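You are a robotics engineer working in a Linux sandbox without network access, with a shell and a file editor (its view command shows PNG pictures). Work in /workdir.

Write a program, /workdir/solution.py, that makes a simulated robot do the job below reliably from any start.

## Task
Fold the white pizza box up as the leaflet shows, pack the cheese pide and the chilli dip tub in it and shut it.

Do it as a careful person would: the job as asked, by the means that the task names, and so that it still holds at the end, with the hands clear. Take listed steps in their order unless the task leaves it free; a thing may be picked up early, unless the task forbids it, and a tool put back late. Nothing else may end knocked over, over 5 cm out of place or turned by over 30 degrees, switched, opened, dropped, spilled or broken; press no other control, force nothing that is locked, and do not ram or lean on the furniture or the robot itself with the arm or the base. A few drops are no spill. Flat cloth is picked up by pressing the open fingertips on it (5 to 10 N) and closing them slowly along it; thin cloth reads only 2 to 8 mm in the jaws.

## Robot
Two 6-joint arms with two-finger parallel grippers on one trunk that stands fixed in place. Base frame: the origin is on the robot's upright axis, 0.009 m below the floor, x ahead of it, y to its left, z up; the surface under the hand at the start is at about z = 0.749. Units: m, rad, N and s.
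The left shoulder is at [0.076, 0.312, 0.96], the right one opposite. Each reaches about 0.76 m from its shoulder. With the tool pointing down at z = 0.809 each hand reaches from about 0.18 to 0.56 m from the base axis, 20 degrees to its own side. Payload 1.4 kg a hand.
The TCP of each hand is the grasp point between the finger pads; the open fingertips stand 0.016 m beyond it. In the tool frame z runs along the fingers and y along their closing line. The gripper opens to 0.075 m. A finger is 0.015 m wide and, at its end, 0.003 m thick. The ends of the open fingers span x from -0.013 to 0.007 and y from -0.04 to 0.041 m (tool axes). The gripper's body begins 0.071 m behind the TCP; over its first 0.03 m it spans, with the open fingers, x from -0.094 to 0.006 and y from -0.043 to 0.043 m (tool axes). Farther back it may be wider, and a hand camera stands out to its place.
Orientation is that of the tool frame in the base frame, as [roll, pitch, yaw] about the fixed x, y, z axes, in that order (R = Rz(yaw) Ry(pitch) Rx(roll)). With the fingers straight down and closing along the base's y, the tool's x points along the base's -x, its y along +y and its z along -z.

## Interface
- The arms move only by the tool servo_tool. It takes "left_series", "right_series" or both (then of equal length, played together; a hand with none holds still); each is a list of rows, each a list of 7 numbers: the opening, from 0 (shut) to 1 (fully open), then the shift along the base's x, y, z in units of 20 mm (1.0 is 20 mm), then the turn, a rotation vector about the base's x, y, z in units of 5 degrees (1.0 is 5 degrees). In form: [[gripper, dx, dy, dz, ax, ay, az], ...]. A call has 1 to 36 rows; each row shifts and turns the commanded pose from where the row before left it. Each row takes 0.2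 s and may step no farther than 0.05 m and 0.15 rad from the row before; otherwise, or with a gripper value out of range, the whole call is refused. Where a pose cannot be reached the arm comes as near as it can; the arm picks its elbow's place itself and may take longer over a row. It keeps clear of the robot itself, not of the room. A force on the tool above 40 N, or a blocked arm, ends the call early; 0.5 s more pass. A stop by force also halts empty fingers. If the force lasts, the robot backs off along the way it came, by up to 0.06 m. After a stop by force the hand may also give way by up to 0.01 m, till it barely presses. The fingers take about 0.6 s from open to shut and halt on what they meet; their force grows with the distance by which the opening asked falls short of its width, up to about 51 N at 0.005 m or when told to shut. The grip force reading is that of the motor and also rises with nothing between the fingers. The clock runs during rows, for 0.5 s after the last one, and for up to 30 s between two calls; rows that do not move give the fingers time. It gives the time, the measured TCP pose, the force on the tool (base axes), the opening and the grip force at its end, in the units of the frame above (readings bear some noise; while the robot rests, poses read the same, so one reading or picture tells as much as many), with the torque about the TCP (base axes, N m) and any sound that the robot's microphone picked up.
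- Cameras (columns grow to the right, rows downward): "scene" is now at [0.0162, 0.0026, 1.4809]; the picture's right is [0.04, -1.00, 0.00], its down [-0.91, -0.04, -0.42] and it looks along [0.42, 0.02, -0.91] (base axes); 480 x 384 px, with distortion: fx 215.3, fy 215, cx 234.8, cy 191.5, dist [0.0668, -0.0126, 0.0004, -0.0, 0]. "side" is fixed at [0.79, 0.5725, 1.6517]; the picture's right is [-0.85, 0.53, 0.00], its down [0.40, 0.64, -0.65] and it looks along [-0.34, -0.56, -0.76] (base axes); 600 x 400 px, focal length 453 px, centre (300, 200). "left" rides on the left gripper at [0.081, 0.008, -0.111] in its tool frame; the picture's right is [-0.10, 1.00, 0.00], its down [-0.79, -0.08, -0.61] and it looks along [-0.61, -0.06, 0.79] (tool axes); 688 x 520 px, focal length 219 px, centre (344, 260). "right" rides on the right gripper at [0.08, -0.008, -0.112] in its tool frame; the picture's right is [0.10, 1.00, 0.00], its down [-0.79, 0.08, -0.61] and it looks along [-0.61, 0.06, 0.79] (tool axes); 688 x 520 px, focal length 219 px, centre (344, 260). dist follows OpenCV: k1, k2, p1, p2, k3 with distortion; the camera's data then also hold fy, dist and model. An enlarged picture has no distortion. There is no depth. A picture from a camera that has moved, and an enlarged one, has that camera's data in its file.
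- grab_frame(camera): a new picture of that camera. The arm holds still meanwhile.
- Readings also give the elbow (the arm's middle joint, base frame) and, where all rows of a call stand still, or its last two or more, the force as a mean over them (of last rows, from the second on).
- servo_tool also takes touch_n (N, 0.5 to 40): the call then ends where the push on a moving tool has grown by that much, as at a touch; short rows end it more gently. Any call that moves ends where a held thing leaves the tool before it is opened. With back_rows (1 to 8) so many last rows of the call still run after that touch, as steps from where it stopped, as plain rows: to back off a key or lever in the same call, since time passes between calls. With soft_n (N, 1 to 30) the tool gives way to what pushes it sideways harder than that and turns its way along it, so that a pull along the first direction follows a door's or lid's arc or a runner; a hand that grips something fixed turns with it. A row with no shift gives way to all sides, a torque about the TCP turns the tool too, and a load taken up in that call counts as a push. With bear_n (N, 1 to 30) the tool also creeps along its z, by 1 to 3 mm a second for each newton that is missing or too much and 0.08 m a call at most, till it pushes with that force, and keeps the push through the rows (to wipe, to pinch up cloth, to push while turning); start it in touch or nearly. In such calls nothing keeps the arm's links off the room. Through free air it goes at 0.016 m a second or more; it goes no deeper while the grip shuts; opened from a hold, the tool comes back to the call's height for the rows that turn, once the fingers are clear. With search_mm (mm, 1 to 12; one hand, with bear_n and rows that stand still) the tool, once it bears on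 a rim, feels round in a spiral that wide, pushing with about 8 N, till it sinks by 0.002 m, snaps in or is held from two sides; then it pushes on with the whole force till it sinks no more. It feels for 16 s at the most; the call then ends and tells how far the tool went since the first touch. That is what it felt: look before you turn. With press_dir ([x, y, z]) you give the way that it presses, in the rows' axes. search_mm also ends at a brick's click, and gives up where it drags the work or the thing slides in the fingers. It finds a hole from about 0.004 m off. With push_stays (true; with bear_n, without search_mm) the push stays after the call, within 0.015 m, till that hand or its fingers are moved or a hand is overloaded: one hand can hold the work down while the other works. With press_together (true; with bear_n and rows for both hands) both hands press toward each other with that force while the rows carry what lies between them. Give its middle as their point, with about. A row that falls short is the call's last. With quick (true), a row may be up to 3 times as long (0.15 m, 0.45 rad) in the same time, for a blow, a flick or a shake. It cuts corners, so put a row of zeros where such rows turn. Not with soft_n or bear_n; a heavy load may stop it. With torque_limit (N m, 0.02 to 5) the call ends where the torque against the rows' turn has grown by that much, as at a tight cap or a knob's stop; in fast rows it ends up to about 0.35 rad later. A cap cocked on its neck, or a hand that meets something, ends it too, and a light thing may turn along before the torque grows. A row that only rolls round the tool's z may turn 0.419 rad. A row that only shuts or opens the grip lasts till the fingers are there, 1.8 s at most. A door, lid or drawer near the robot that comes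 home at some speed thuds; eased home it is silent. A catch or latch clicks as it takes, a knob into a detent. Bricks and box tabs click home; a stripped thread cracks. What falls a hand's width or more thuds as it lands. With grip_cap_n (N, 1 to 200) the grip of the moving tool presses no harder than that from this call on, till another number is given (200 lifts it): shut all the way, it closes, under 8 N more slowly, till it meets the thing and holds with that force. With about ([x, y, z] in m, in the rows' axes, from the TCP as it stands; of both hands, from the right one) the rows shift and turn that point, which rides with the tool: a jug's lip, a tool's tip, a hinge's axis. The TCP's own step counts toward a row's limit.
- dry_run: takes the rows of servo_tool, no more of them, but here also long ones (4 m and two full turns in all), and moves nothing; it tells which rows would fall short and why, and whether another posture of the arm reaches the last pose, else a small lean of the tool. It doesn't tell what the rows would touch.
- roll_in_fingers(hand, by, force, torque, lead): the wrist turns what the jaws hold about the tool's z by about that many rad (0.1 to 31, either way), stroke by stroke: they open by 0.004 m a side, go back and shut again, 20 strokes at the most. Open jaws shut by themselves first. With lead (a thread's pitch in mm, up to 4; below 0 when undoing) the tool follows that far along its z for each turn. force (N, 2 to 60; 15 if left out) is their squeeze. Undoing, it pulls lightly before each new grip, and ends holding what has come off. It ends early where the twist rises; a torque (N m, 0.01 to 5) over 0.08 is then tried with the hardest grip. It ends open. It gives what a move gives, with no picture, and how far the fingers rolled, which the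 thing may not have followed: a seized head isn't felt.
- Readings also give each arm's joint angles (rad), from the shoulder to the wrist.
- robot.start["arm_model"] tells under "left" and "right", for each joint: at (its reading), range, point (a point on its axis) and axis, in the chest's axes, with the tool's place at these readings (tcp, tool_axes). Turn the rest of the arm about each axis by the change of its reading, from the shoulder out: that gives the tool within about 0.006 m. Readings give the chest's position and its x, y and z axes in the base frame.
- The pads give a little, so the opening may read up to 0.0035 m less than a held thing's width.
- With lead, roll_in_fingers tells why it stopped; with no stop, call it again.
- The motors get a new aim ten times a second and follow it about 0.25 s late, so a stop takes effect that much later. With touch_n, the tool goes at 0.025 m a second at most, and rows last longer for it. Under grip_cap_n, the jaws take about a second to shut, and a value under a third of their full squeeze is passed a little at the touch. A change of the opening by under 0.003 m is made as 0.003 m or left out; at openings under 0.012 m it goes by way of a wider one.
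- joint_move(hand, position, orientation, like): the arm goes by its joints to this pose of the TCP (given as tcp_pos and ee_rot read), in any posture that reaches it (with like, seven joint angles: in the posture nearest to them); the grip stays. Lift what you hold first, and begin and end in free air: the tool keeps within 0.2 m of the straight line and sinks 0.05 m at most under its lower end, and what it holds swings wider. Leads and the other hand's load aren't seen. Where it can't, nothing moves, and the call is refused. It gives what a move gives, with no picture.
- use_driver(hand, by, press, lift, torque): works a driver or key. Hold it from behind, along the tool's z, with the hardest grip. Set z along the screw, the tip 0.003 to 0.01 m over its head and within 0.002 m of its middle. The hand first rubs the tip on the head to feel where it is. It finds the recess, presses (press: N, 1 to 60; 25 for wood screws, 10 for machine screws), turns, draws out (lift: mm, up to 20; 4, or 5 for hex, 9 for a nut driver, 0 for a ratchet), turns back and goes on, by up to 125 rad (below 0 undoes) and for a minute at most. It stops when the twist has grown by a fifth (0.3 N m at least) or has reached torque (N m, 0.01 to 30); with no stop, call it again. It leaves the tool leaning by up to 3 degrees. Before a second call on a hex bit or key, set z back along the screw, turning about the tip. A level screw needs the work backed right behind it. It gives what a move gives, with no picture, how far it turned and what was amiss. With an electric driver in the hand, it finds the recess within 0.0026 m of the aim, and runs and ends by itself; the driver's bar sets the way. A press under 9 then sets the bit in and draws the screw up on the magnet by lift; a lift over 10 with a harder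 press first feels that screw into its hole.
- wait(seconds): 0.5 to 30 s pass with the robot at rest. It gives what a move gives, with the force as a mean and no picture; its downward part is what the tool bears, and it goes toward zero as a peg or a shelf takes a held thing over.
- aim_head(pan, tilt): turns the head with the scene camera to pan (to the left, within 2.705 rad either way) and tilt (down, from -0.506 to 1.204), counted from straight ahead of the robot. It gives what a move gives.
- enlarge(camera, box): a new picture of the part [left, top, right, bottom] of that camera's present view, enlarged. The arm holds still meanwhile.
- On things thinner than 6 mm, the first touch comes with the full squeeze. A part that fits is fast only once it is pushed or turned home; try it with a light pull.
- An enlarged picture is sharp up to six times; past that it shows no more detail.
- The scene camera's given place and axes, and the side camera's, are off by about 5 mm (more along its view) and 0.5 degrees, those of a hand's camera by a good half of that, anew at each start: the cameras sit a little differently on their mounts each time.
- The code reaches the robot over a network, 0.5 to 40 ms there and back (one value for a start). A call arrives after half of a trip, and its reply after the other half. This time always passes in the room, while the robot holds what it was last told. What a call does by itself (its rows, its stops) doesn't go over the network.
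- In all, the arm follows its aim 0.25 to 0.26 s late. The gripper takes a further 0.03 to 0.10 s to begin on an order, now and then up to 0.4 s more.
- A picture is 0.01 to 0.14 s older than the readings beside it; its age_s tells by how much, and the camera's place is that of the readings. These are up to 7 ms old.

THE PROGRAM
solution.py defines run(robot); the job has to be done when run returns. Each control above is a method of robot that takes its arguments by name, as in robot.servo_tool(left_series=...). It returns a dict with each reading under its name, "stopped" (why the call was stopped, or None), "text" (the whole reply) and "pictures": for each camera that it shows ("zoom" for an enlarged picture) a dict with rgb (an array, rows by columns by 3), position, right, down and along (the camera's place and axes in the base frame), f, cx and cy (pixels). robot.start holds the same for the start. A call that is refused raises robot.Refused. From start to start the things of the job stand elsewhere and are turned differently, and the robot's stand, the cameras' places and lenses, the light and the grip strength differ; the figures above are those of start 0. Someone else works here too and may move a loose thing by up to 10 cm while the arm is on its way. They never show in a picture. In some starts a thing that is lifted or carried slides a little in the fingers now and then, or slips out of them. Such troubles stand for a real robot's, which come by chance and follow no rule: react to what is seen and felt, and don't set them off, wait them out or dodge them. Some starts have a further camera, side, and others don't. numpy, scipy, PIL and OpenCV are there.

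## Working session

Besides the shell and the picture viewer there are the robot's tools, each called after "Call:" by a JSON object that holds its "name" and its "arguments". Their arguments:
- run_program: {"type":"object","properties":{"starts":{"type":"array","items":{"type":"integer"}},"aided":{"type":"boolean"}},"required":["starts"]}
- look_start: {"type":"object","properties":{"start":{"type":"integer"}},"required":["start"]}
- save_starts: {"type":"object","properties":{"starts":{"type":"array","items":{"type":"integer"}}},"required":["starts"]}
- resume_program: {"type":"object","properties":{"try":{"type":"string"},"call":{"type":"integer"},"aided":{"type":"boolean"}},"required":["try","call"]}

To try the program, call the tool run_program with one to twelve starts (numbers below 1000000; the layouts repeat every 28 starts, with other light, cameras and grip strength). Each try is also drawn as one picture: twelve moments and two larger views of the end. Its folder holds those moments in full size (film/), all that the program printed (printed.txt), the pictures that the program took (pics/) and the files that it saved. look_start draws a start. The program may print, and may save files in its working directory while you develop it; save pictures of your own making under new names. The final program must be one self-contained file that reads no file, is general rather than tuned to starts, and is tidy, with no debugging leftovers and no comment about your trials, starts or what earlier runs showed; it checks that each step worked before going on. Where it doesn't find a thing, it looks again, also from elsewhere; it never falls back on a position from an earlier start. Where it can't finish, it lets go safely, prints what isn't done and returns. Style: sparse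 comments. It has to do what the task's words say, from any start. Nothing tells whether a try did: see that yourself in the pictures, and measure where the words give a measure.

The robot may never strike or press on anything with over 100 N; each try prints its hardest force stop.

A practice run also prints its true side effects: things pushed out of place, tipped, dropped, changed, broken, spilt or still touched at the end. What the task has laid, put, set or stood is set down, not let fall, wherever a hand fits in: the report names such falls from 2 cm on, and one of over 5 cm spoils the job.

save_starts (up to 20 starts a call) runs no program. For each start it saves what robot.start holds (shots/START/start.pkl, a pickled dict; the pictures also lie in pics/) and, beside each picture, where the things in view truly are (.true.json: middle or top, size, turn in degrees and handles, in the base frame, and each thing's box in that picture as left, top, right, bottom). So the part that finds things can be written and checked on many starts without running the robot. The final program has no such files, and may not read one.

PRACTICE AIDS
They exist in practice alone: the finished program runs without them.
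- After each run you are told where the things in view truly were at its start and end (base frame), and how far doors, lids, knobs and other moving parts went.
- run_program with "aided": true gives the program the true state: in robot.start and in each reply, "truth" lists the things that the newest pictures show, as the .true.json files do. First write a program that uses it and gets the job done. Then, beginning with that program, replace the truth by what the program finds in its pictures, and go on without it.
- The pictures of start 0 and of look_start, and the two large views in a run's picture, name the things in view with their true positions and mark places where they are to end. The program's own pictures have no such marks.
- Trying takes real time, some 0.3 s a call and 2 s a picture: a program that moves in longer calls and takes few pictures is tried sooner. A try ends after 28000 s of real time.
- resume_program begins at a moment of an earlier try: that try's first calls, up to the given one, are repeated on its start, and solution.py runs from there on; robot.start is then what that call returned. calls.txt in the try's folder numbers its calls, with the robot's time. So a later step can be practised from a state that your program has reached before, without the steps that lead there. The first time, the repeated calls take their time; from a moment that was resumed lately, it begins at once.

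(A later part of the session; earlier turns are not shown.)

Call:
{"name": "run_program", "arguments": {"starts": [33,34,35,36,37,38,39,41,47,48,50,54], "aided": true}}

```text
start 33: the program ran to its end; ended at 933 s after 419 calls; force stops 0; side effects: none; picture: runs/083_start33/film.png
truly, at the start (base frame, m): white pizza box middle [0.412, 0.014, 0.732], turned -125.0 degrees; cheese pide middle [0.46, 0.404, 0.747], turned -3.0 degrees; white pizza box inside top [0.414, 0.013, 0.733], turned -125.0 degrees; chilli dip tub middle [0.312, -0.245, 0.746], turned -56.0 degrees; white pizza box right front ear middle [0.25, -0.048, 0.732], turned to -0.0 degrees (shut 90.0, open 0.0); white pizza box inner wall middle [0.294, 0.098, 0.732], turned to -0.0 degrees (shut 90.0, open 0.0); white pizza box right side middle [0.329, -0.104, 0.732], turned to 0.0 degrees (shut 90.0, open 0.0); white pizza box wall top middle [0.314, 0.084, 0.732], turned to -0.0 degrees (shut 90.0, open 0.0); white pizza box front wall middle [0.335, 0.069, 0.732], turned to -0.0 degrees (shut 90.0, open 0.0); white pizza box left front ear middle [0.416, 0.188, 0.732], turned to -0.0 degrees (shut 90.0, open 0.0); white pizza box right back ear middle [0.406, -0.157, 0.732], turned to 0.0 degrees (shut 90.0, open 0.0); white pizza box left side middle [0.495, 0.132, 0.732], turned to 0.0 degrees (shut 90.0, open 0.0); white pizza box back wall middle [0.489, -0.04, 0.732], turned to -0.0 degrees (shut 90.0, open 0.0); white pizza box right lid wing middle [0.487, -0.202, 0.732], turned to 0.0 degrees (shut 90.0, open 0.0); pide board middle [0.46, 0.404, 0.733], turned -91.0 degrees; white pizza box left back ear middle [0.572, 0.078, 0.732], turned to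 0.0 degrees (shut 90.0, open 0.0)
truly, at the end (base frame, m): white pizza box middle [0.378, 0.006, 0.732], turned -94.0 degrees; cheese pide middle [0.375, 0.012, 0.744], turned -100.0 degrees; white pizza box inside top [0.38, 0.006, 0.733], turned -94.0 degrees; chilli dip tub middle [0.408, -0.066, 0.749], turned -59.0 degrees; pide board middle [0.46, 0.404, 0.733], turned -91.0 degrees
truly, parts that move: white pizza box right front ear turns from 90 (shut) to 0 (open) degrees: -0 at the start, -28.2 to 153.6 on the way, 89.6 at the end; white pizza box inner wall turns from 90 (shut) to 0 (open) degrees: -0 at the start, -0 to 109.7 on the way, 91.5 at the end; white pizza box right side turns from 90 (shut) to 0 (open) degrees: 0 at the start, 0 to 146.7 on the way, 90 at the end; white pizza box wall top turns from 90 (shut) to 0 (open) degrees: -0 at the start, -0 to 97 on the way, 87.5 at the end; white pizza box front wall turns from 90 (shut) to 0 (open) degrees: -0 at the start, -0 to 91.3 on the way, 89.3 at the end; white pizza box left front ear turns from 90 (shut) to 0 (open) degrees: -0 at the start, -19 to 153 on the way, 89.6 at the end; white pizza box right back ear turns from 90 (shut) to 0 (open) degrees: 0 at the start, -28.2 to 147.6 on the way, 89.4 at the end; white pizza box left side turns from 90 (shut) to 0 (open) degrees: 0 at the start, 0 to 142.8 on the way, 90.3 at the end

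start 34: the program ran to its end; ended at 979 s after 429 calls; force stops 0; side effects: none; picture: runs/083_start34/film.png
truly, at the start (base frame, m): white pizza box middle [0.371, -0.026, 0.733], turned -71.0 degrees; cheese pide middle [0.371, 0.346, 0.749], turned -53.0 degrees; white pizza box inside top [0.373, -0.025, 0.735], turned -71.0 degrees; chilli dip tub middle [0.447, -0.265, 0.748], turned -109.0 degrees; white pizza box left side middle [0.324, 0.111, 0.733], turned to 0.0 degrees (shut 90.0, open 0.0); white pizza box left front ear middle [0.233, 0.079, 0.733], turned to -0.0 degrees (shut 90.0, open 0.0); white pizza box left back ear middle [0.413, 0.141, 0.733], turned to 0.0 degrees (shut 90.0, open 0.0); white pizza box left lid wing middle [0.503, 0.162, 0.733], turned to 0.0 degrees (shut 90.0, open 0.0); pide board middle [0.371, 0.346, 0.735], turned -141.0 degrees; white pizza box front wall middle [0.282, -0.056, 0.733], turned to -0.0 degrees (shut 90.0, open 0.0); white pizza box back wall middle [0.46, 0.005, 0.733], turned to -0.0 degrees (shut 90.0, open 0.0); white pizza box wall top middle [0.257, -0.065, 0.733], turned to -0.0 degrees (shut 90.0, open 0.0); white pizza box inner wall middle [0.234, -0.073, 0.733], turned to 0.0 degrees (shut 90.0, open 0.0); white pizza box lid middle [0.544, 0.034, 0.733], turned to 0.0 degrees (shut 90.0, open 0.0); white pizza box right front ear middle [0.327, -0.193, 0.733], turned to -0.0 degrees (shut 90.0, open 0.0); white pizza box right side middle [0.418, -0.162, 0.733], turned to 0.0 degrees (shut 90.0, open 0.0)
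truly, at the end (base frame, m): white pizza box middle [0.377, 0.007, 0.733], turned -92.0 degrees; cheese pide middle [0.378, 0.017, 0.746], turned -97.0 degrees; white pizza box inside top [0.379, 0.007, 0.735], turned -92.0 degrees; chilli dip tub middle [0.408, -0.066, 0.751], turned -111.0 degrees; pide board middle [0.371, 0.346, 0.735], turned -141.0 degrees
truly, parts that move: white pizza box left side turns from 90 (shut) to 0 (open) degrees: 0 at the start, 0 to 140.9 on the way, 90.3 at the end; white pizza box left front ear turns from 90 (shut) to 0 (open) degrees: -0 at the start, -13.6 to 153.1 on the way, 89.6 at the end; white pizza box left back ear turns from 90 (shut) to 0 (open) degrees: 0 at the start, -13.6 to 147.5 on the way, 86.5 at the end; white pizza box left lid wing turns from 90 (shut) to 0 (open) degrees: 0 at the start, 0 to 149.3 on the way, 88.9 at the end; white pizza box front wall turns from 90 (shut) to 0 (open) degrees: -0 at the start, -0 to 91 on the way, 89.3 at the end; white pizza box back wall turns from 90 (shut) to 0 (open) degrees: -0 at the start, -1 to 90.5 on the way, 87.9 at the end; white pizza box wall top turns from 90 (shut) to 0 (open) degrees: -0 at the start, -0 to 97.8 on the way, 90.8 at the end; white pizza box inner wall turns from 90 (shut) to 0 (open) degrees: 0 at the start, 0 to 109.7 on the way, 88.3 at the end

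start 35: the program ran to its end; ended at 1016 s after 447 calls; force stops 1, the hardest at 40 N; side effects: none; picture: runs/083_start35/film.png
truly, at the start (base frame, m): white pizza box middle [0.397, 0.043, 0.739], turned -94.0 degrees; cheese pide middle [0.496, 0.372, 0.755], turned 45.0 degrees; white pizza box inside top [0.399, 0.042, 0.741], turned -94.0 degrees; chilli dip tub middle [0.351, -0.216, 0.754], turned 119.0 degrees; pide board middle [0.496, 0.372, 0.741], turned -43.0 degrees; white pizza box right front ear middle [0.291, -0.095, 0.739], turned to -0.0 degrees (shut 90.0, open 0.0); white pizza box right side middle [0.388, -0.101, 0.739], turned to 0.0 degrees (shut 90.0, open 0.0); white pizza box left front ear middle [0.31, 0.193, 0.739], turned to -0.0 degrees (shut 90.0, open 0.0); white pizza box left side middle [0.407, 0.186, 0.739], turned to 0.0 degrees (shut 90.0, open 0.0); white pizza box right back ear middle [0.481, -0.107, 0.739], turned to 0.0 degrees (shut 90.0, open 0.0)
truly, at the end (base frame, m): white pizza box middle [0.371, 0.008, 0.739], turned -92.0 degrees; cheese pide middle [0.362, 0.016, 0.752], turned -100.0 degrees; white pizza box inside top [0.373, 0.008, 0.741], turned -92.0 degrees; chilli dip tub middle [0.396, -0.062, 0.757], turned 138.0 degrees; pide board middle [0.496, 0.372, 0.741], turned -43.0 degrees
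truly, parts that move: white pizza box right front ear turns from 90 (shut) to 0 (open) degrees: -0 at the start, -40.6 to 153.4 on the way, 89.6 at the end; white pizza box right side turns from 90 (shut) to 0 (open) degrees: 0 at the start, 0 to 149.7 on the way, 89.6 at the end; white pizza box left front ear turns from 90 (shut) to 0 (open) degrees: -0 at the start, -21.6 to 152.2 on the way, 89.6 at the end; white pizza box left side turns from 90 (shut) to 0 (open) degrees: 0 at the start, 0 to 143.8 on the way, 91.2 at the end; white pizza box right back ear turns from 90 (shut) to 0 (open) degrees: 0 at the start, -40.5 to 155.1 on the way, 89.4 at the end; white pizza box left back ear turns from 90 (shut) to 0 (open) degrees: 0 at the start, -21.6 to 155.5 on the way, 91.1 at the end; white pizza box front wall turns from 90 (shut) to 0 (open) degrees: -0 at the start, -0 to 90.8 on the way, 89.4 at the end; white pizza box back wall turns from 90 (shut) to 0 (open) degrees: -0 at the start, -0.8 to 90.6 on the way, 88.8 at the end
Trouble (fold the back): the arm stopped short: stopped in row 15 (left hand): the force on the tool passed its limit at 40 N (the readings are from after the stop); the commanded pose is now the measured one

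start 36: the program ran to its end; ended at 980 s after 442 calls; force stops 0; side effects: none; picture: runs/083_start36/film.png
truly, at the start (base frame, m): white pizza box middle [0.443, -0.097, 0.741], turned -117.0 degrees; cheese pide middle [0.519, 0.28, 0.756], turned -8.0 degrees; white pizza box inside top [0.444, -0.098, 0.742], turned -117.0 degrees; chilli dip tub middle [0.492, -0.304, 0.755], turned 118.0 degrees; white pizza box left front ear middle [0.422, 0.075, 0.741], turned to 0.0 degrees (shut 90.0, open 0.0); white pizza box inner wall middle [0.313, -0.031, 0.741], turned to 0.0 degrees (shut 90.0, open 0.0); white pizza box wall top middle [0.336, -0.042, 0.741], turned to -0.0 degrees (shut 90.0, open 0.0); white pizza box front wall middle [0.359, -0.054, 0.741], turned to -0.0 degrees (shut 90.0, open 0.0); white pizza box left side middle [0.508, 0.032, 0.741], turned to 0.0 degrees (shut 90.0, open 0.0); pide board middle [0.519, 0.28, 0.742], turned -96.0 degrees; white pizza box right front ear middle [0.291, -0.181, 0.741], turned to -0.0 degrees (shut 90.0, open 0.0); white pizza box left back ear middle [0.591, -0.011, 0.741], turned to 0.0 degrees (shut 90.0, open 0.0); white pizza box back wall middle [0.527, -0.139, 0.741], turned to -0.0 degrees (shut 90.0, open 0.0); white pizza box right side middle [0.377, -0.225, 0.741], turned to 0.0 degrees (shut 90.0, open 0.0); white pizza box right back ear middle [0.461, -0.268, 0.741], turned to -0.0 degrees (shut 90.0, open 0.0); white pizza box left lid wing middle [0.669, -0.062, 0.741], turned to 0.0 degrees (shut 90.0, open 0.0)
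truly, at the end (base frame, m): white pizza box middle [0.366, 0.001, 0.741], turned -93.0 degrees; cheese pide middle [0.362, 0.008, 0.753], turned -99.0 degrees; white pizza box inside top [0.368, 0.001, 0.742], turned -93.0 degrees; chilli dip tub middle [0.395, -0.069, 0.758], turned 115.0 degrees
truly, parts that move: white pizza box left front ear turns from 90 (shut) to 0 (open) degrees: 0 at the start, -18.4 to 152.7 on the way, 89.6 at the end; white pizza box inner wall turns from 90 (shut) to 0 (open) degrees: 0 at the start, 0 to 109.4 on the way, 91.5 at the end; white pizza box wall top turns from 90 (shut) to 0 (open) degrees: -0 at the start, -0 to 97.8 on the way, 87.6 at the end; white pizza box front wall turns from 90 (shut) to 0 (open) degrees: -0 at the start, -0 to 91.5 on the way, 89.3 at the end; white pizza box left side turns from 90 (shut) to 0 (open) degrees: 0 at the start, 0 to 142.6 on the way, 89.6 at the end; white pizza box right front ear turns from 90 (shut) to 0 (open) degrees: -0 at the start, -33.4 to 152.9 on the way, 89.6 at the end; white pizza box left back ear turns from 90 (shut) to 0 (open) degrees: 0 at the start, -18.3 to 153.1 on the way, 90 at the end; white pizza box back wall turns from 90 (shut) to 0 (open) degrees: -0 at the start, -0.8 to 90.5 on the way, 88.6 at the end

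start 37: the program ran to its end; ended at 519 s after 276 calls; force stops 0; side effects: none; picture: runs/083_start37/film.png
truly, at the start (base frame, m): white pizza box middle [0.49, -0.073, 0.75], turned 10.0 degrees; cheese pide middle [0.367, 0.319, 0.765], turned 179.0 degrees; white pizza box inside top [0.489, -0.071, 0.751], turned 10.0 degrees; chilli dip tub middle [0.51, -0.362, 0.764], turned -41.0 degrees; pide board middle [0.367, 0.319, 0.751], turned 91.0 degrees; white pizza box lid flap middle [0.443, 0.191, 0.75], turned to 0.0 degrees (shut 90.0, open 0.0); white pizza box left front ear middle [0.365, -0.193, 0.75], turned to -0.0 degrees (shut 90.0, open 0.0); white pizza box left lid wing middle [0.325, 0.087, 0.75], turned to 0.0 degrees (shut 90.0, open 0.0); white pizza box lid middle [0.458, 0.108, 0.75], turned to 0.0 degrees (shut 90.0, open 0.0)
truly, at the end (base frame, m): white pizza box middle [0.391, -0.029, 0.75], turned -80.0 degrees; cheese pide middle [0.367, 0.319, 0.765], turned 179.0 degrees; white pizza box inside top [0.392, -0.029, 0.751], turned -80.0 degrees; chilli dip tub middle [0.51, -0.362, 0.764], turned -41.0 degrees; pide board middle [0.367, 0.319, 0.751], turned 91.0 degrees; white pizza box right front ear middle [0.318, -0.173, 0.772], turned to -13.1 degrees (shut 90.0, open 0.0)
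truly, parts that move: white pizza box lid flap turns from 90 (shut) to 0 (open) degrees: 0 at the start, 0 to 0 on the way, 0 at the end; white pizza box left front ear turns from 90 (shut) to 0 (open) degrees: -0 at the start, -0 to 0.1 on the way, 0.1 at the end; white pizza box left lid wing turns from 90 (shut) to 0 (open) degrees: 0 at the start, 0 to 1.1 on the way, 1 at the end; white pizza box lid turns from 90 (shut) to 0 (open) degrees: 0 at the start, 0 to 0 on the way, -0 at the end; white pizza box back wall turns from 90 (shut) to 0 (open) degrees: -0 at the start, -0 to 0.7 on the way, 0 at the end; white pizza box left back ear turns from 90 (shut) to 0 (open) degrees: 0 at the start, 0 to 0.1 on the way, 0.1 at the end; white pizza box left side turns from 90 (shut) to 0 (open) degrees: 0 at the start, 0 to 15.3 on the way, 0.5 at the end; white pizza box right lid wing turns from 90 (shut) to 0 (open) degrees: 0 at the start, 0 to 1 on the way, 1 at the end

start 38: the program ran to its end; ended at 964 s after 421 calls; force stops 0; side effects: none; picture: runs/083_start38/film.png
truly, at the start (base frame, m): white pizza box middle [0.37, 0.034, 0.739], turned -97.0 degrees; cheese pide middle [0.373, 0.498, 0.754], turned 143.0 degrees; white pizza box inside top [0.371, 0.034, 0.74], turned -97.0 degrees; chilli dip tub middle [0.409, -0.217, 0.753], turned -159.0 degrees; white pizza box left front ear middle [0.291, 0.189, 0.739], turned to -0.0 degrees (shut 90.0, open 0.0); white pizza box left side middle [0.387, 0.177, 0.739], turned to 0.0 degrees (shut 90.0, open 0.0); white pizza box right front ear middle [0.256, -0.097, 0.739], turned to -0.0 degrees (shut 90.0, open 0.0); white pizza box front wall middle [0.276, 0.045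, 0.739], turned to -0.0 degrees (shut 90.0, open 0.0); white pizza box right side middle [0.352, -0.109, 0.739], turned to 0.0 degrees (shut 90.0, open 0.0); white pizza box wall top middle [0.25, 0.049, 0.739], turned to -0.0 degrees (shut 90.0, open 0.0); white pizza box inner wall middle [0.225, 0.052, 0.739], turned to 0.0 degrees (shut 90.0, open 0.0); white pizza box left back ear middle [0.48, 0.165, 0.739], turned to 0.0 degrees (shut 90.0, open 0.0); white pizza box right back ear middle [0.445, -0.12, 0.739], turned to 0.0 degrees (shut 90.0, open 0.0); white pizza box back wall middle [0.463, 0.023, 0.739], turned to -0.0 degrees (shut 90.0, open 0.0); pide board middle [0.373, 0.498, 0.74], turned 55.0 degrees; white pizza box left lid wing middle [0.571, 0.144, 0.739], turned to 0.0 degrees (shut 90.0, open 0.0)
truly, at the end (base frame, m): white pizza box middle [0.386, 0.005, 0.739], turned -92.0 degrees; cheese pide middle [0.382, 0.017, 0.751], turned 79.0 degrees; white pizza box inside top [0.388, 0.005, 0.74], turned -92.0 degrees; chilli dip tub middle [0.412, -0.066, 0.756], turned -146.0 degrees; pide board middle [0.373, 0.498, 0.74], turned 55.0 degrees
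truly, parts that move: white pizza box left front ear turns from 90 (shut) to 0 (open) degrees: -0 at the start, -19.8 to 152.9 on the way, 89.6 at the end; white pizza box left side turns from 90 (shut) to 0 (open) degrees: 0 at the start, 0 to 143.1 on the way, 90.3 at the end; white pizza box right front ear turns from 90 (shut) to 0 (open) degrees: -0 at the start, -28 to 153.2 on the way, 89.6 at the end; white pizza box front wall turns from 90 (shut) to 0 (open) degrees: -0 at the start, -0 to 91.4 on the way, 89.3 at the end; white pizza box right side turns from 90 (shut) to 0 (open) degrees: 0 at the start, 0 to 146.6 on the way, 89.9 at the end; white pizza box wall top turns from 90 (shut) to 0 (open) degrees: -0 at the start, -0 to 97.5 on the way, 86.9 at the end; white pizza box inner wall turns from 90 (shut) to 0 (open) degrees: 0 at the start, 0 to 109.9 on the way, 92.2 at the end; white pizza box left back ear turns from 90 (shut) to 0 (open) degrees: 0 at the start, -19.7 to 153.5 on the way, 89.9 at the end

start 39: the program ran to its end; ended at 972 s after 433 calls; force stops 0; side effects: none; picture: runs/083_start39/film.png
truly, at the start (base frame, m): white pizza box middle [0.381, -0.014, 0.743], turned -75.0 degrees; cheese pide middle [0.431, 0.243, 0.758], turned 15.0 degrees; white pizza box inside top [0.382, -0.013, 0.744], turned -75.0 degrees; chilli dip tub middle [0.248, -0.238, 0.757], turned -171.0 degrees; white pizza box left side middle [0.344, 0.126, 0.743], turned to 0.0 degrees (shut 90.0, open 0.0); white pizza box left back ear middle [0.435, 0.149, 0.743], turned to 0.0 degrees (shut 90.0, open 0.0); pide board middle [0.431, 0.243, 0.744], turned -73.0 degrees; white pizza box right front ear middle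 [0.323, -0.178, 0.743], turned to -0.0 degrees (shut 90.0, open 0.0); white pizza box left front ear middle [0.251, 0.101, 0.743], turned to -0.0 degrees (shut 90.0, open 0.0); white pizza box wall top middle [0.264, -0.044, 0.743], turned to -0.0 degrees (shut 90.0, open 0.0); white pizza box right side middle [0.417, -0.153, 0.743], turned to 0.0 degrees (shut 90.0, open 0.0); white pizza box front wall middle [0.289, -0.037, 0.743], turned to -0.0 degrees (shut 90.0, open 0.0); white pizza box inner wall middle [0.24, -0.05, 0.743], turned to -0.0 degrees (shut 90.0, open 0.0); white pizza box left lid wing middle [0.527, 0.163, 0.743], turned to 0.0 degrees (shut 90.0, open 0.0); white pizza box back wall middle [0.472, 0.01, 0.743], turned to -0.0 degrees (shut 90.0, open 0.0); white pizza box right back ear middle [0.507, -0.13, 0.743], turned to 0.0 degrees (shut 90.0, open 0.0)
truly, at the end (base frame, m): white pizza box middle [0.363, -0.005, 0.743], turned -93.0 degrees; cheese pide middle [0.354, 0.012, 0.755], turned -104.0 degrees; white pizza box inside top [0.364, -0.005, 0.744], turned -93.0 degrees; chilli dip tub middle [0.389, -0.073, 0.76], turned -124.0 degrees; pide board middle [0.431, 0.243, 0.744], turned -73.0 degrees
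truly, parts that move: white pizza box left side turns from 90 (shut) to 0 (open) degrees: 0 at the start, 0 to 144.6 on the way, 89.6 at the end; white pizza box left back ear turns from 90 (shut) to 0 (open) degrees: 0 at the start, -23.9 to 153 on the way, 89.7 at the end; white pizza box right front ear turns from 90 (shut) to 0 (open) degrees: -0 at the start, -27.9 to 158.3 on the way, 89.6 at the end; white pizza box left front ear turns from 90 (shut) to 0 (open) degrees: -0 at the start, -23.9 to 153.1 on the way, 89.6 at the end; white pizza box wall top turns from 90 (shut) to 0 (open) degrees: -0 at the start, -0 to 97.4 on the way, 85.8 at the end; white pizza box right side turns from 90 (shut) to 0 (open) degrees: 0 at the start, 0 to 146.6 on the way, 90 at the end; white pizza box front wall turns from 90 (shut) to 0 (open) degrees: -0 at the start, -0 to 91.5 on the way, 89.4 at the end; white pizza box inner wall turns from 90 (shut) to 0 (open) degrees: -0 at the start, -0 to 110.2 on the way, 93.3 at the end

start 41: the program ran to its end; ended at 1063 s after 463 calls; force stops 0; side effects: none; picture: runs/083_start41/film.png
truly, at the start (base frame, m): white pizza box middle [0.422, 0.026, 0.735], turned -95.0 degrees; cheese pide middle [0.441, 0.345, 0.751], turned 36.0 degrees; white pizza box inside top [0.423, 0.026, 0.737], turned -95.0 degrees; chilli dip tub middle [0.448, -0.213, 0.75], turned -39.0 degrees; white pizza box left front ear middle [0.338, 0.178, 0.735], turned to -0.0 degrees (shut 90.0, open 0.0); white pizza box inner wall middle [0.277, 0.039, 0.735], turned to -0.0 degrees (shut 90.0, open 0.0); white pizza box wall top middle [0.302, 0.037, 0.735], turned to -0.0 degrees (shut 90.0, open 0.0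); white pizza box front wall middle [0.328, 0.035, 0.735], turned to -0.0 degrees (shut 90.0, open 0.0); white pizza box left side middle [0.435, 0.17, 0.735], turned to 0.0 degrees (shut 90.0, open 0.0); white pizza box left back ear middle [0.528, 0.161, 0.735], turned to 0.0 degrees (shut 90.0, open 0.0); pide board middle [0.441, 0.345, 0.737], turned -52.0 degrees; white pizza box back wall middle [0.515, 0.018, 0.735], turned to -0.0 degrees (shut 90.0, open 0.0); white pizza box right front ear middle [0.312, -0.109, 0.735], turned to -0.0 degrees (shut 90.0, open 0.0); white pizza box right side middle [0.408, -0.118, 0.735], turned to 0.0 degrees (shut 90.0, open 0.0); white pizza box left lid wing middle [0.619, 0.143, 0.735], turned to 0.0 degrees (shut 90.0, open 0.0); white pizza box lid middle [0.604, 0.009, 0.735], turned to -0.0 degrees (shut 90.0, open 0.0)
truly, at the end (base frame, m): white pizza box middle [0.37, 0.004, 0.735], turned -91.0 degrees; cheese pide middle [0.365, 0.017, 0.748], turned -99.0 degrees; white pizza box inside top [0.372, 0.004, 0.737], turned -91.0 degrees; chilli dip tub middle [0.397, -0.067, 0.753], turned -21.0 degrees; pide board middle [0.441, 0.345, 0.737], turned -52.0 degrees
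truly, parts that move: white pizza box left front ear turns from 90 (shut) to 0 (open) degrees: -0 at the start, -25.2 to 152.7 on the way, 89.6 at the end; white pizza box inner wall turns from 90 (shut) to 0 (open) degrees: -0 at the start, -0 to 108.9 on the way, 90.6 at the end; white pizza box wall top turns from 90 (shut) to 0 (open) degrees: -0 at the start, -0 to 97.5 on the way, 88.5 at the end; white pizza box front wall turns from 90 (shut) to 0 (open) degrees: -0 at the start, -0 to 91.6 on the way, 89.3 at the end; white pizza box left side turns from 90 (shut) to 0 (open) degrees: 0 at the start, 0 to 145.1 on the way, 89.6 at the end; white pizza box left back ear turns from 90 (shut) to 0 (open) degrees: 0 at the start, -25.1 to 151.1 on the way, 89.2 at the end; white pizza box back wall turns from 90 (shut) to 0 (open) degrees: -0 at the start, -0.9 to 90.4 on the way, 35.2 at the end; white pizza box right front ear turns from 90 (shut) to 0 (open) degrees: -0 at the start, -69.1 to 158.4 on the way, 89.6 at the end

start 47: the program ran to its end; ended at 978 s after 434 calls; force stops 0; side effects: none; picture: runs/083_start47/film.png
truly, at the start (base frame, m): white pizza box middle [0.42, 0.006, 0.747], turned -110.0 degrees; cheese pide middle [0.479, 0.305, 0.763], turned -33.0 degrees; white pizza box inside top [0.422, 0.005, 0.749], turned -110.0 degrees; chilli dip tub middle [0.444, -0.301, 0.762], turned -154.0 degrees; white pizza box right front ear middle [0.281, -0.097, 0.747], turned to -0.0 degrees (shut 90.0, open 0.0); white pizza box right side middle [0.372, -0.13, 0.747], turned to 0.0 degrees (shut 90.0, open 0.0); white pizza box left front ear middle [0.377, 0.174, 0.747], turned to -0.0 degrees (shut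 90.0, open 0.0); white pizza box inner wall middle [0.283, 0.055, 0.747], turned to -0.0 degrees (shut 90.0, open 0.0); white pizza box wall top middle [0.307, 0.046, 0.747], turned to -0.0 degrees (shut 90.0, open 0.0); white pizza box front wall middle [0.331, 0.038, 0.747], turned to -0.0 degrees (shut 90.0, open 0.0); white pizza box right back ear middle [0.46, -0.161, 0.747], turned to 0.0 degrees (shut 90.0, open 0.0); white pizza box left side middle [0.469, 0.142, 0.747], turned to 0.0 degrees (shut 90.0, open 0.0); white pizza box back wall middle [0.509, -0.026, 0.747], turned to -0.0 degrees (shut 90.0, open 0.0); pide board middle [0.479, 0.305, 0.749], turned -121.0 degrees; white pizza box right lid wing middle [0.551, -0.183, 0.747], turned to 0.0 degrees (shut 90.0, open 0.0); white pizza box left back ear middle [0.557, 0.11, 0.747], turned to 0.0 degrees (shut 90.0, open 0.0)
truly, at the end (base frame, m): white pizza box middle [0.369, 0.009, 0.747], turned -92.0 degrees; cheese pide middle [0.367, 0.019, 0.76], turned -99.0 degrees; white pizza box inside top [0.371, 0.009, 0.749], turned -92.0 degrees; chilli dip tub middle [0.4, -0.062, 0.765], turned -157.0 degrees; pide board middle [0.479, 0.305, 0.749], turned -121.0 degrees
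truly, parts that move: white pizza box right front ear turns from 90 (shut) to 0 (open) degrees: -0 at the start, -27.9 to 153 on the way, 89.6 at the end; white pizza box right side turns from 90 (shut) to 0 (open) degrees: 0 at the start, 0 to 146.6 on the way, 90.1 at the end; white pizza box left front ear turns from 90 (shut) to 0 (open) degrees: -0 at the start, -12.8 to 152.3 on the way, 89.6 at the end; white pizza box inner wall turns from 90 (shut) to 0 (open) degrees: -0 at the start, -0 to 110 on the way, 92.4 at the end; white pizza box wall top turns from 90 (shut) to 0 (open) degrees: -0 at the start, -0 to 97.7 on the way, 86.7 at the end; white pizza box front wall turns from 90 (shut) to 0 (open) degrees: -0 at the start, -0 to 91.5 on the way, 89.4 at the end; white pizza box right back ear turns from 90 (shut) to 0 (open) degrees: 0 at the start, -27.9 to 153.7 on the way, 89.4 at the end; white pizza box left side turns from 90 (shut) to 0 (open) degrees: 0 at the start, 0 to 140.5 on the way, 90.4 at the end

start 48: the program ran to its end; ended at 1012 s after 455 calls; force stops 0; side effects: none; picture: runs/083_start48/film.png
truly, at the start (base frame, m): white pizza box middle [0.525, 0.017, 0.745], turned 71.0 degrees; cheese pide middle [0.669, 0.385, 0.761], turned 71.0 degrees; white pizza box inside top [0.523, 0.017, 0.747], turned 71.0 degrees; chilli dip tub middle [0.523, -0.296, 0.76], turned 176.0 degrees; white pizza box right lid wing middle [0.394, 0.205, 0.745], turned to 0.0 degrees (shut 90.0, open 0.0); white pizza box left back ear middle [0.389, -0.088, 0.745], turned to 0.0 degrees (shut 90.0, open 0.0); pide board middle [0.669, 0.385, 0.747], turned -17.0 degrees; white pizza box left side middle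 [0.477, -0.119, 0.745], turned to 0.0 degrees (shut 90.0, open 0.0)
truly, at the end (base frame, m): white pizza box middle [0.371, 0.001, 0.745], turned -92.0 degrees; cheese pide middle [0.368, 0.005, 0.758], turned -97.0 degrees; white pizza box inside top [0.372, 0.001, 0.747], turned -92.0 degrees; chilli dip tub middle [0.403, -0.072, 0.763], turned 175.0 degrees
truly, parts that move: white pizza box right lid wing turns from 90 (shut) to 0 (open) degrees: 0 at the start, 0 to 143.6 on the way, 87.7 at the end; white pizza box left back ear turns from 90 (shut) to 0 (open) degrees: 0 at the start, -16.6 to 153.4 on the way, 90 at the end; white pizza box left side turns from 90 (shut) to 0 (open) degrees: 0 at the start, 0 to 142 on the way, 89.6 at the end; white pizza box lid turns from 90 (shut) to 0 (open) degrees: 0 at the start, -1.3 to 94.1 on the way, 94.1 at the end; white pizza box back wall turns from 90 (shut) to 0 (open) degrees: -0 at the start, -0.9 to 89.7 on the way, 88.7 at the end; white pizza box right back ear turns from 90 (shut) to 0 (open) degrees: 0 at the start, -28.1 to 150.3 on the way, 89.4 at the end; white pizza box lid flap turns from 90 (shut) to 0 (open) degrees: 0 at the start, -16.3 to 128.4 on the way, 85.5 at the end; white pizza box right side turns from 90 (shut) to 0 (open) degrees: 0 at the start, 0 to 146.7 on the way, 90.4 at the end

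start 50: the program ran to its end; ended at 984 s after 447 calls; force stops 0; side effects: none; picture: runs/083_start50/film.png
truly, at the start (base frame, m): white pizza box middle [0.436, -0.026, 0.743], turned -110.0 degrees; cheese pide middle [0.458, 0.376, 0.758], turned -125.0 degrees; white pizza box inside top [0.438, -0.027, 0.744], turned -110.0 degrees; chilli dip tub middle [0.398, -0.252, 0.757], turned -40.0 degrees; white pizza box left front ear middle [0.393, 0.142, 0.743], turned to -0.0 degrees (shut 90.0, open 0.0); white pizza box left side middle [0.484, 0.11, 0.743], turned to 0.0 degrees (shut 90.0, open 0.0); white pizza box inner wall middle [0.299, 0.022, 0.743], turned to -0.0 degrees (shut 90.0, open 0.0); white pizza box wall top middle [0.323, 0.014, 0.743], turned to -0.0 degrees (shut 90.0, open 0.0); white pizza box front wall middle [0.347, 0.005, 0.743], turned to -0.0 degrees (shut 90.0, open 0.0); pide board middle [0.458, 0.376, 0.744], turned 147.0 degrees; white pizza box left back ear middle [0.573, 0.078, 0.743], turned to 0.0 degrees (shut 90.0, open 0.0); white pizza box back wall middle [0.525, -0.058, 0.743], turned to -0.0 degrees (shut 90.0, open 0.0); white pizza box right front ear middle [0.297, -0.13, 0.743], turned to -0.0 degrees (shut 90.0, open 0.0); white pizza box left lid wing middle [0.656, 0.038, 0.743], turned to 0.0 degrees (shut 90.0, open 0.0); white pizza box right side middle [0.388, -0.162, 0.743], turned to 0.0 degrees (shut 90.0, open 0.0); white pizza box lid middle [0.609, -0.088, 0.743], turned to -0.0 degrees (shut 90.0, open 0.0)
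truly, at the end (base frame, m): white pizza box middle [0.381, -0.002, 0.743], turned -93.0 degrees; cheese pide middle [0.38, 0.01, 0.755], turned 82.0 degrees; white pizza box inside top [0.382, -0.002, 0.744], turned -93.0 degrees; chilli dip tub middle [0.411, -0.073, 0.76], turned -42.0 degrees; pide board middle [0.458, 0.376, 0.744], turned 147.0 degrees
truly, parts that move: white pizza box left front ear turns from 90 (shut) to 0 (open) degrees: -0 at the start, -22.9 to 153.1 on the way, 89.6 at the end; white pizza box left side turns from 90 (shut) to 0 (open) degrees: 0 at the start, 0 to 144.2 on the way, 89.6 at the end; white pizza box inner wall turns from 90 (shut) to 0 (open) degrees: -0 at the start, -0 to 109.8 on the way, 91 at the end; white pizza box wall top turns from 90 (shut) to 0 (open) degrees: -0 at the start, -0 to 97.2 on the way, 88 at the end; white pizza box front wall turns from 90 (shut) to 0 (open) degrees: -0 at the start, -0 to 91.5 on the way, 89.3 at the end; white pizza box left back ear turns from 90 (shut) to 0 (open) degrees: 0 at the start, -22.9 to 154.3 on the way, 90.6 at the end; white pizza box back wall turns from 90 (shut) to 0 (open) degrees: -0 at the start, -0.9 to 90.4 on the way, 88.8 at the end; white pizza box right front ear turns from 90 (shut) to 0 (open) degrees: -0 at the start, -45.2 to 152.7 on the way, 89.6 at the end

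start 54: the program ran to its end; ended at 972 s after 435 calls; force stops 0; side effects: none; picture: runs/083_start54/film.png
truly, at the start (base frame, m): white pizza box middle [0.44, 0.039, 0.74], turned -67.0 degrees; cheese pide middle [0.572, 0.343, 0.755], turned -163.0 degrees; white pizza box inside top [0.441, 0.04, 0.741], turned -67.0 degrees; chilli dip tub middle [0.458, -0.224, 0.754], turned 105.0 degrees; white pizza box right front ear middle [0.407, -0.131, 0.74], turned to -0.0 degrees (shut 90.0, open 0.0); white pizza box left side middle [0.383, 0.172, 0.74], turned to 0.0 degrees (shut 90.0, open 0.0); white pizza box left front ear middle [0.294, 0.134, 0.74], turned to -0.0 degrees (shut 90.0, open 0.0); pide board middle [0.572, 0.343, 0.741], turned 109.0 degrees; white pizza box left back ear middle [0.469, 0.209, 0.74], turned to 0.0 degrees (shut 90.0, open 0.0)
truly, at the end (base frame, m): white pizza box middle [0.376, 0.0, 0.74], turned -92.0 degrees; cheese pide middle [0.374, 0.007, 0.752], turned 82.0 degrees; white pizza box inside top [0.377, 0.0, 0.741], turned -92.0 degrees; chilli dip tub middle [0.407, -0.071, 0.757], turned 103.0 degrees
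truly, parts that move: white pizza box right front ear turns from 90 (shut) to 0 (open) degrees: -0 at the start, -27.9 to 151.6 on the way, 89.6 at the end; white pizza box left side turns from 90 (shut) to 0 (open) degrees: 0 at the start, 0 to 144 on the way, 89.6 at the end; white pizza box left front ear turns from 90 (shut) to 0 (open) degrees: -0 at the start, -22.2 to 153.1 on the way, 89.6 at the end; white pizza box left back ear turns from 90 (shut) to 0 (open) degrees: 0 at the start, -22.1 to 153.4 on the way, 90 at the end; white pizza box back wall turns from 90 (shut) to 0 (open) degrees: -0 at the start, -0.9 to 90.5 on the way, 89.1 at the end; white pizza box front wall turns from 90 (shut) to 0 (open) degrees: -0 at the start, -0 to 91.5 on the way, 89.4 at the end; white pizza box wall top turns from 90 (shut) to 0 (open) degrees: -0 at the start, -0 to 97.6 on the way, 86.1 at the end; white pizza box left lid wing turns from 90 (shut) to 0 (open) degrees: 0 at the start, 0 to 148.9 on the way, 88.4 at the end
```

```bash
cd /workdir; tools/sum 083
```

```text
start33 | 419 shut the box t 933 real 1206 | again:LB 
      LS90 RS90 RF90 RB90 LF90 LB92 front90 rim88 inner92 back86 lid96 LW89 RW88 flap84
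start34 | 429 shut the box t 979 real 1247 | again:RB again:back 
      LS89 RS88 RF90 RB90 LF90 LB87 front89 rim89 inner88 back88 lid95 RW88 flap85 LW89
start35 | 447 shut the box t 1016 real 1299 | again:RB again:LB [293 stopped in row 8 (left hand): the held thing left the tool; the commanded pose is n] [296 stopped in row 15 (left hand): the force on the tool passed its limit at 40 N (the ] 
    ERR after CP 287 roll the front wall over the ears: Failed('the arm stopped short: stopped in row 15 (left hand): the force on the tool passed its limit at 40 N (the readings a
    again:back 
      LS90 RS90 RF90 RB90 LF90 LB92 front89 rim88 inner92 back89 lid94 LW89 RW89 flap86
start36 | 442 shut the box t 980 real 1280 | again:RB again:LB 
      LS88 RS90 RF90 RB89 LF90 LB90 front89 rim88 inner92 back89 lid94 RW88 flap86 LW89
start37 | 140 fold the right side t 234 real 259 | again:Lside again:Lside again:Lside again:Lside 
    ERR after CP 140 fold the right side: Failed('it did not work in 4 tries') [('work', 1796), ('fold', 1754), ('achieve', 1751)]
    
      LS0 RS87 RF-13 RB-13
start38 | 421 shut the box t 964 real 1244 | again:RB again:LB 
      LS90 RS90 RF90 RB90 LF90 LB91 front90 rim87 inner92 back86 lid95 LW89 RW88 flap85
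start39 | 433 shut the box t 972 real 1231 | again:RF again:RB 
      LS90 RS90 RF90 RB90 LF90 LB90 front89 rim87 inner93 back89 lid94 RW88 flap86 LW89
start41 | 463 shut the box t 1063 real 1355 | again:RF again:RB again:LB again:LB 
      LS88 RS90 RF90 RB88 LF90 LB90 front89 rim90 inner90 back35 lid94 LW89 RW88 flap86
start47 | 434 shut the box t 978 real 1250 | again:RB again:LB 
      LS90 RS90 RF90 RB89 LF90 LB89 front89 rim88 inner93 back86 lid95 RW87 flap85 LW89
start48 | 455 shut the box t 1012 real 1282 | again:RB 
      LS90 RS90 RF90 RB89 LF90 LB90 front90 rim89 inner91 back89 lid94 LW89 RW88 flap86
start50 | 447 shut the box t 984 real 1242 | again:RB again:LB 
      LS90 RS89 RF90 RB90 LF90 LB92 front89 rim88 inner90 back89 lid94 LW89 RW87 flap86
start54 | 435 shut the box t 972 real 1263 | again:RB again:LB 
      LS90 RS90 RF89 RB89 LF90 LB89 front89 rim86 inner92 back89 lid94 RW88 flap86 LW89
```

```bash
cd /workdir && ls && wc -l src/* && cat tools/seg && tools/seg 083_37 'CP.*right side' | head -120
```

```text
__pycache__
dev
exp
old
pics
runs
shots
solution.py
src
start0
tools
   87 src/10_math.py
  125 src/20_arm.py
  150 src/30_box.py
  262 src/40_vision.py
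  278 src/50_motion.py
  168 src/60_bench.py
  646 src/70_job.py
   96 src/80_run.py
   11 src/90_main.py
 1823 total
#!/bin/bash
# seg RUN_START 'from' ['to'] [drop] [width]
sed -n "/$2/,${3:+/$3/}$( [ -z "$3" ] && echo '$')p" /workdir/runs/${1%_*}_start${1#*_}/${F:-log}.txt | grep -Ev "${4:-^$}|\.(leave|down|grip|ease).*\) *(g[0-9]+)? *$" | sed 's/  */ /g;s/?//g' | cut -c1-${5:-150}
== CP 140 fold the right side t 234 real 259
 plan left 10 #0
 plan right 7 #408
 plan right 12 #0
 sight left 387 387 1.4
 l.under (152 -11 8) e(-2 -1 1) F(0 0 1) box+[ 2 -8 4 2 2]
 r.press (58 -30 5) e(-2 0 2) F(0 0 -25) LS=11 box+[ 0 0 -4 0 -2]
 l.fold (71 -5 14) e(-23 5 -8) F(-1 0 -2) LS=0
 look 173 466/494 [381. -9.] -85 [ 3. -6.] RS=88/87
AGAIN fold the left side
 plan left 10 #0
 plan right 3 #430
 plan right 12 #0
 sight left 379 382 1.3
 l.under (153 -10 7) e(-1 0 0) F(0 0 1) box+[ 2 -9 4 1 2]
 r.press (51 -28 5) e(-9 2 2) F(2 -2 -22) LS=10 box+[ 3 1 -4 1 -2]
 l.fold (73 -4 10) e(-21 6 -11) F(-1 0 -1) LS=1
 look 207 468/494 [386. -18.] -83 [ 3. -7.] RS=88/87
AGAIN fold the left side
 plan left 9 #0
 plan right 0 #430
 plan right 12 #0
 sight left 385 380 1.4
 l.under (153 -10 7) e(-1 0 0) F(0 0 1) box+[ 3 -9 3 1 2]
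 r.press (53 -27 6) e(-7 3 3) F(1 -1 -24) LS=11 box+[ 1 0 -3 0 -2]
 l.fold (73 -4 10) e(-19 6 -9) F(0 0 -1) LS=1
 look 241 465/495 [390. -27.] -82 [ 3. -7.] RS=88/87
AGAIN fold the left side
 plan left 10 #0
 plan right 2 #430
 plan right 12 #0
 sight left 382 383 0.4
 l.under (153 -9 8) e(-1 1 1) F(0 0 1) box+[ 2 -10 4 1 2]
 r.press (52 -27 7) e(-8 3 4) F(1 0 -25) LS=11 box+[ 2 1 -4 1 -2]
 l.fold (75 -7 8) e(-17 3 -10) F(0 0 -1) LS=0
 look 276 477/497 [394. -36.] -80 [ 3. -7.] RS=88/87
AGAIN fold the left side
ERROR Failed('it did not work in 4 tries') [('work', 1796), ('fold', 1754), ('achieve', 1751)]
```

```bash
cd /workdir && cat src/80_run* src/90_main*
```

```text
class Packer(Job):
    """Takes the steps in their order, checks each one, and tries it again if need be."""

    def recover(self):
        """Take the push off, let go, and draw both hands back."""
        orders = {}
        for hand in self.hands:
            T = hand.chain(hand.q)[0]
            steps = np.outer([0, 0, 0, 0, 0.02, 0.04, 0.06], unit(EZ - T[:3, 2])) * (norm(hand.aim - hand.home) > 0.1)
            aims = np.clip(hand.solve(frame(T[:3, :3], T[:3, 3] + steps))[0], *(hand.limits + [0.03, -0.03]).T)
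            orders[hand] = (aims, np.full(len(aims), min(hand.gap + 0.02, MM * OPEN)))
        for move in (lambda: self.send(orders), lambda: self.park(self.room(), self.left), lambda: self.park(self.room())):
            with suppress(Failed, self.robot.Refused):
                move()

    def achieve(self, task, action, check=None, tries=3):
        self.task = task
        for attempt in range(tries):
            try:
                action(attempt)
                done = True
            except (Failed, self.robot.Refused) as trouble:
                oops()  #dev
                print("Trouble (%s): %s" % (task, trouble))
                done = False
                self.recover()
            if check and check(attempt) or not check and done:
                checkpoint(self, task)  #dev
                return
            if self.box and not check:
                self.look()
            log("AGAIN", task)  #dev
        raise Failed("it did not work in %d tries" % tries)

    def fold(self, name, action, least, **ranges):
        self.achieve("fold the " + name, action, lambda attempt: self.look(**ranges)[name] > least - attempt ** 2, 4)

    def rolled(self, attempt):
        if self.front_stands():
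            return self.clicks or attempt == 2
        self.look(front=(0, 75))

    def lid_view(self):
        self.park(self.room())
        return self.close_up(np.vstack([self.box.folded({"back": a, "lid": a - 20}).cloud() for a in (30, 60)]), 20)

    def look_at_lid(self):
        self.box = find_lid(self.lid_view(), self.box)
        compare(self, Fit(self.box, 0, 0, 0), self.wide)  #dev

    def stays_shut(self, attempt):
        view = self.lid_view()
        shut, match = find_shut(view, self.box)
        log("   shut?", match)  #dev
        if match < 0.8 or self.spot(PIDE, view, self.box.centre) is not None:
            return self.look_at_lid()
        self.box = shut
        return lies_flat(view, shut)

    def shut_again(self, attempt):
        """Shut the lid; from the second time on, first crease a flattened flap again and set the box straight."""
        if self.box["back"] + self.box["lid"] > 150:
            return self.press_down(self.right, (30, -40, 46), 12)
        if attempt and self.box["flap"] < 60:
            self.shift_box()
            self.fold_flap(130)
            self.look_at_lid()
        if attempt:
            self.shift_box(1.6)
        self.shut()

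    def work(self):
        self.achieve("find the flat box", lambda _: self.first_look())
        self.achieve("find the box with the hands", lambda _: self.calibrate())
        self.achieve("lay the box ready", lambda _: self.place_blank())
        for hand in (self.right, self.left):
            side, front, back = (sided(hand.side, name) for name in ("side", "front ear", "back ear"))
            self.fold(side, lambda n: self.fold_side(hand, 145 + 3 * n), 80, **{side: (0, 120), front: (-48, 6), back: (-48, 6)})
        for hand, (end, least) in product((self.right, self.left), (("front", 80), ("back", 85))):
            side, ear = sided(hand.side, "side"), sided(hand.side, end + " ear")
            self.fold(ear, lambda n: self.fold_ear(hand, end, 154 + 5 * n), least, **{side: (60, 110), ear: (-48, 140)})
        self.fold("front", lambda _: self.raise_wall("front", 92), 26, front=(0, 90), back=(-2, 14))
        self.achieve("roll the front wall over the ears", lambda _: self.roll_front(), self.rolled)
        self.fold("back", lambda n: self.raise_wall("back", 60 + 5 * n), 15, back=(0, 90))
        self.achieve("move the box within reach", lambda _: self.shift_box())
        self.fold("back", lambda _: self.lift_back(), 36, back=(5, 70))
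        for hand in (self.right, self.left):
            wing = sided(hand.side, "wing")
            self.fold(wing, lambda n: self.fold_wing(hand, 152 + 3 * n), 83, back=(10, 70), **{wing: (-10, 110)})
        self.fold("flap", lambda _: self.fold_flap(130), 62, back=(10, 70), flap=(-10, 110))
        self.achieve("move the box within reach", lambda _: self.shift_box(1.6))
        for thing in (PIDE, TUB):
            self.achieve("pack the " + thing.name, lambda _: self.pack(thing), tries=5)
        self.achieve("shut the box", self.shut_again, self.stays_shut, 4)


def run(robot):
    job = Packer(robot)
    try:
        job.work()
    except (Failed, robot.Refused) as trouble:
        job.recover()
        print("Not done, from this step on: %s (%s)." % (job.task, trouble))
    else:
        print("The box is folded, packed and shut.")
```

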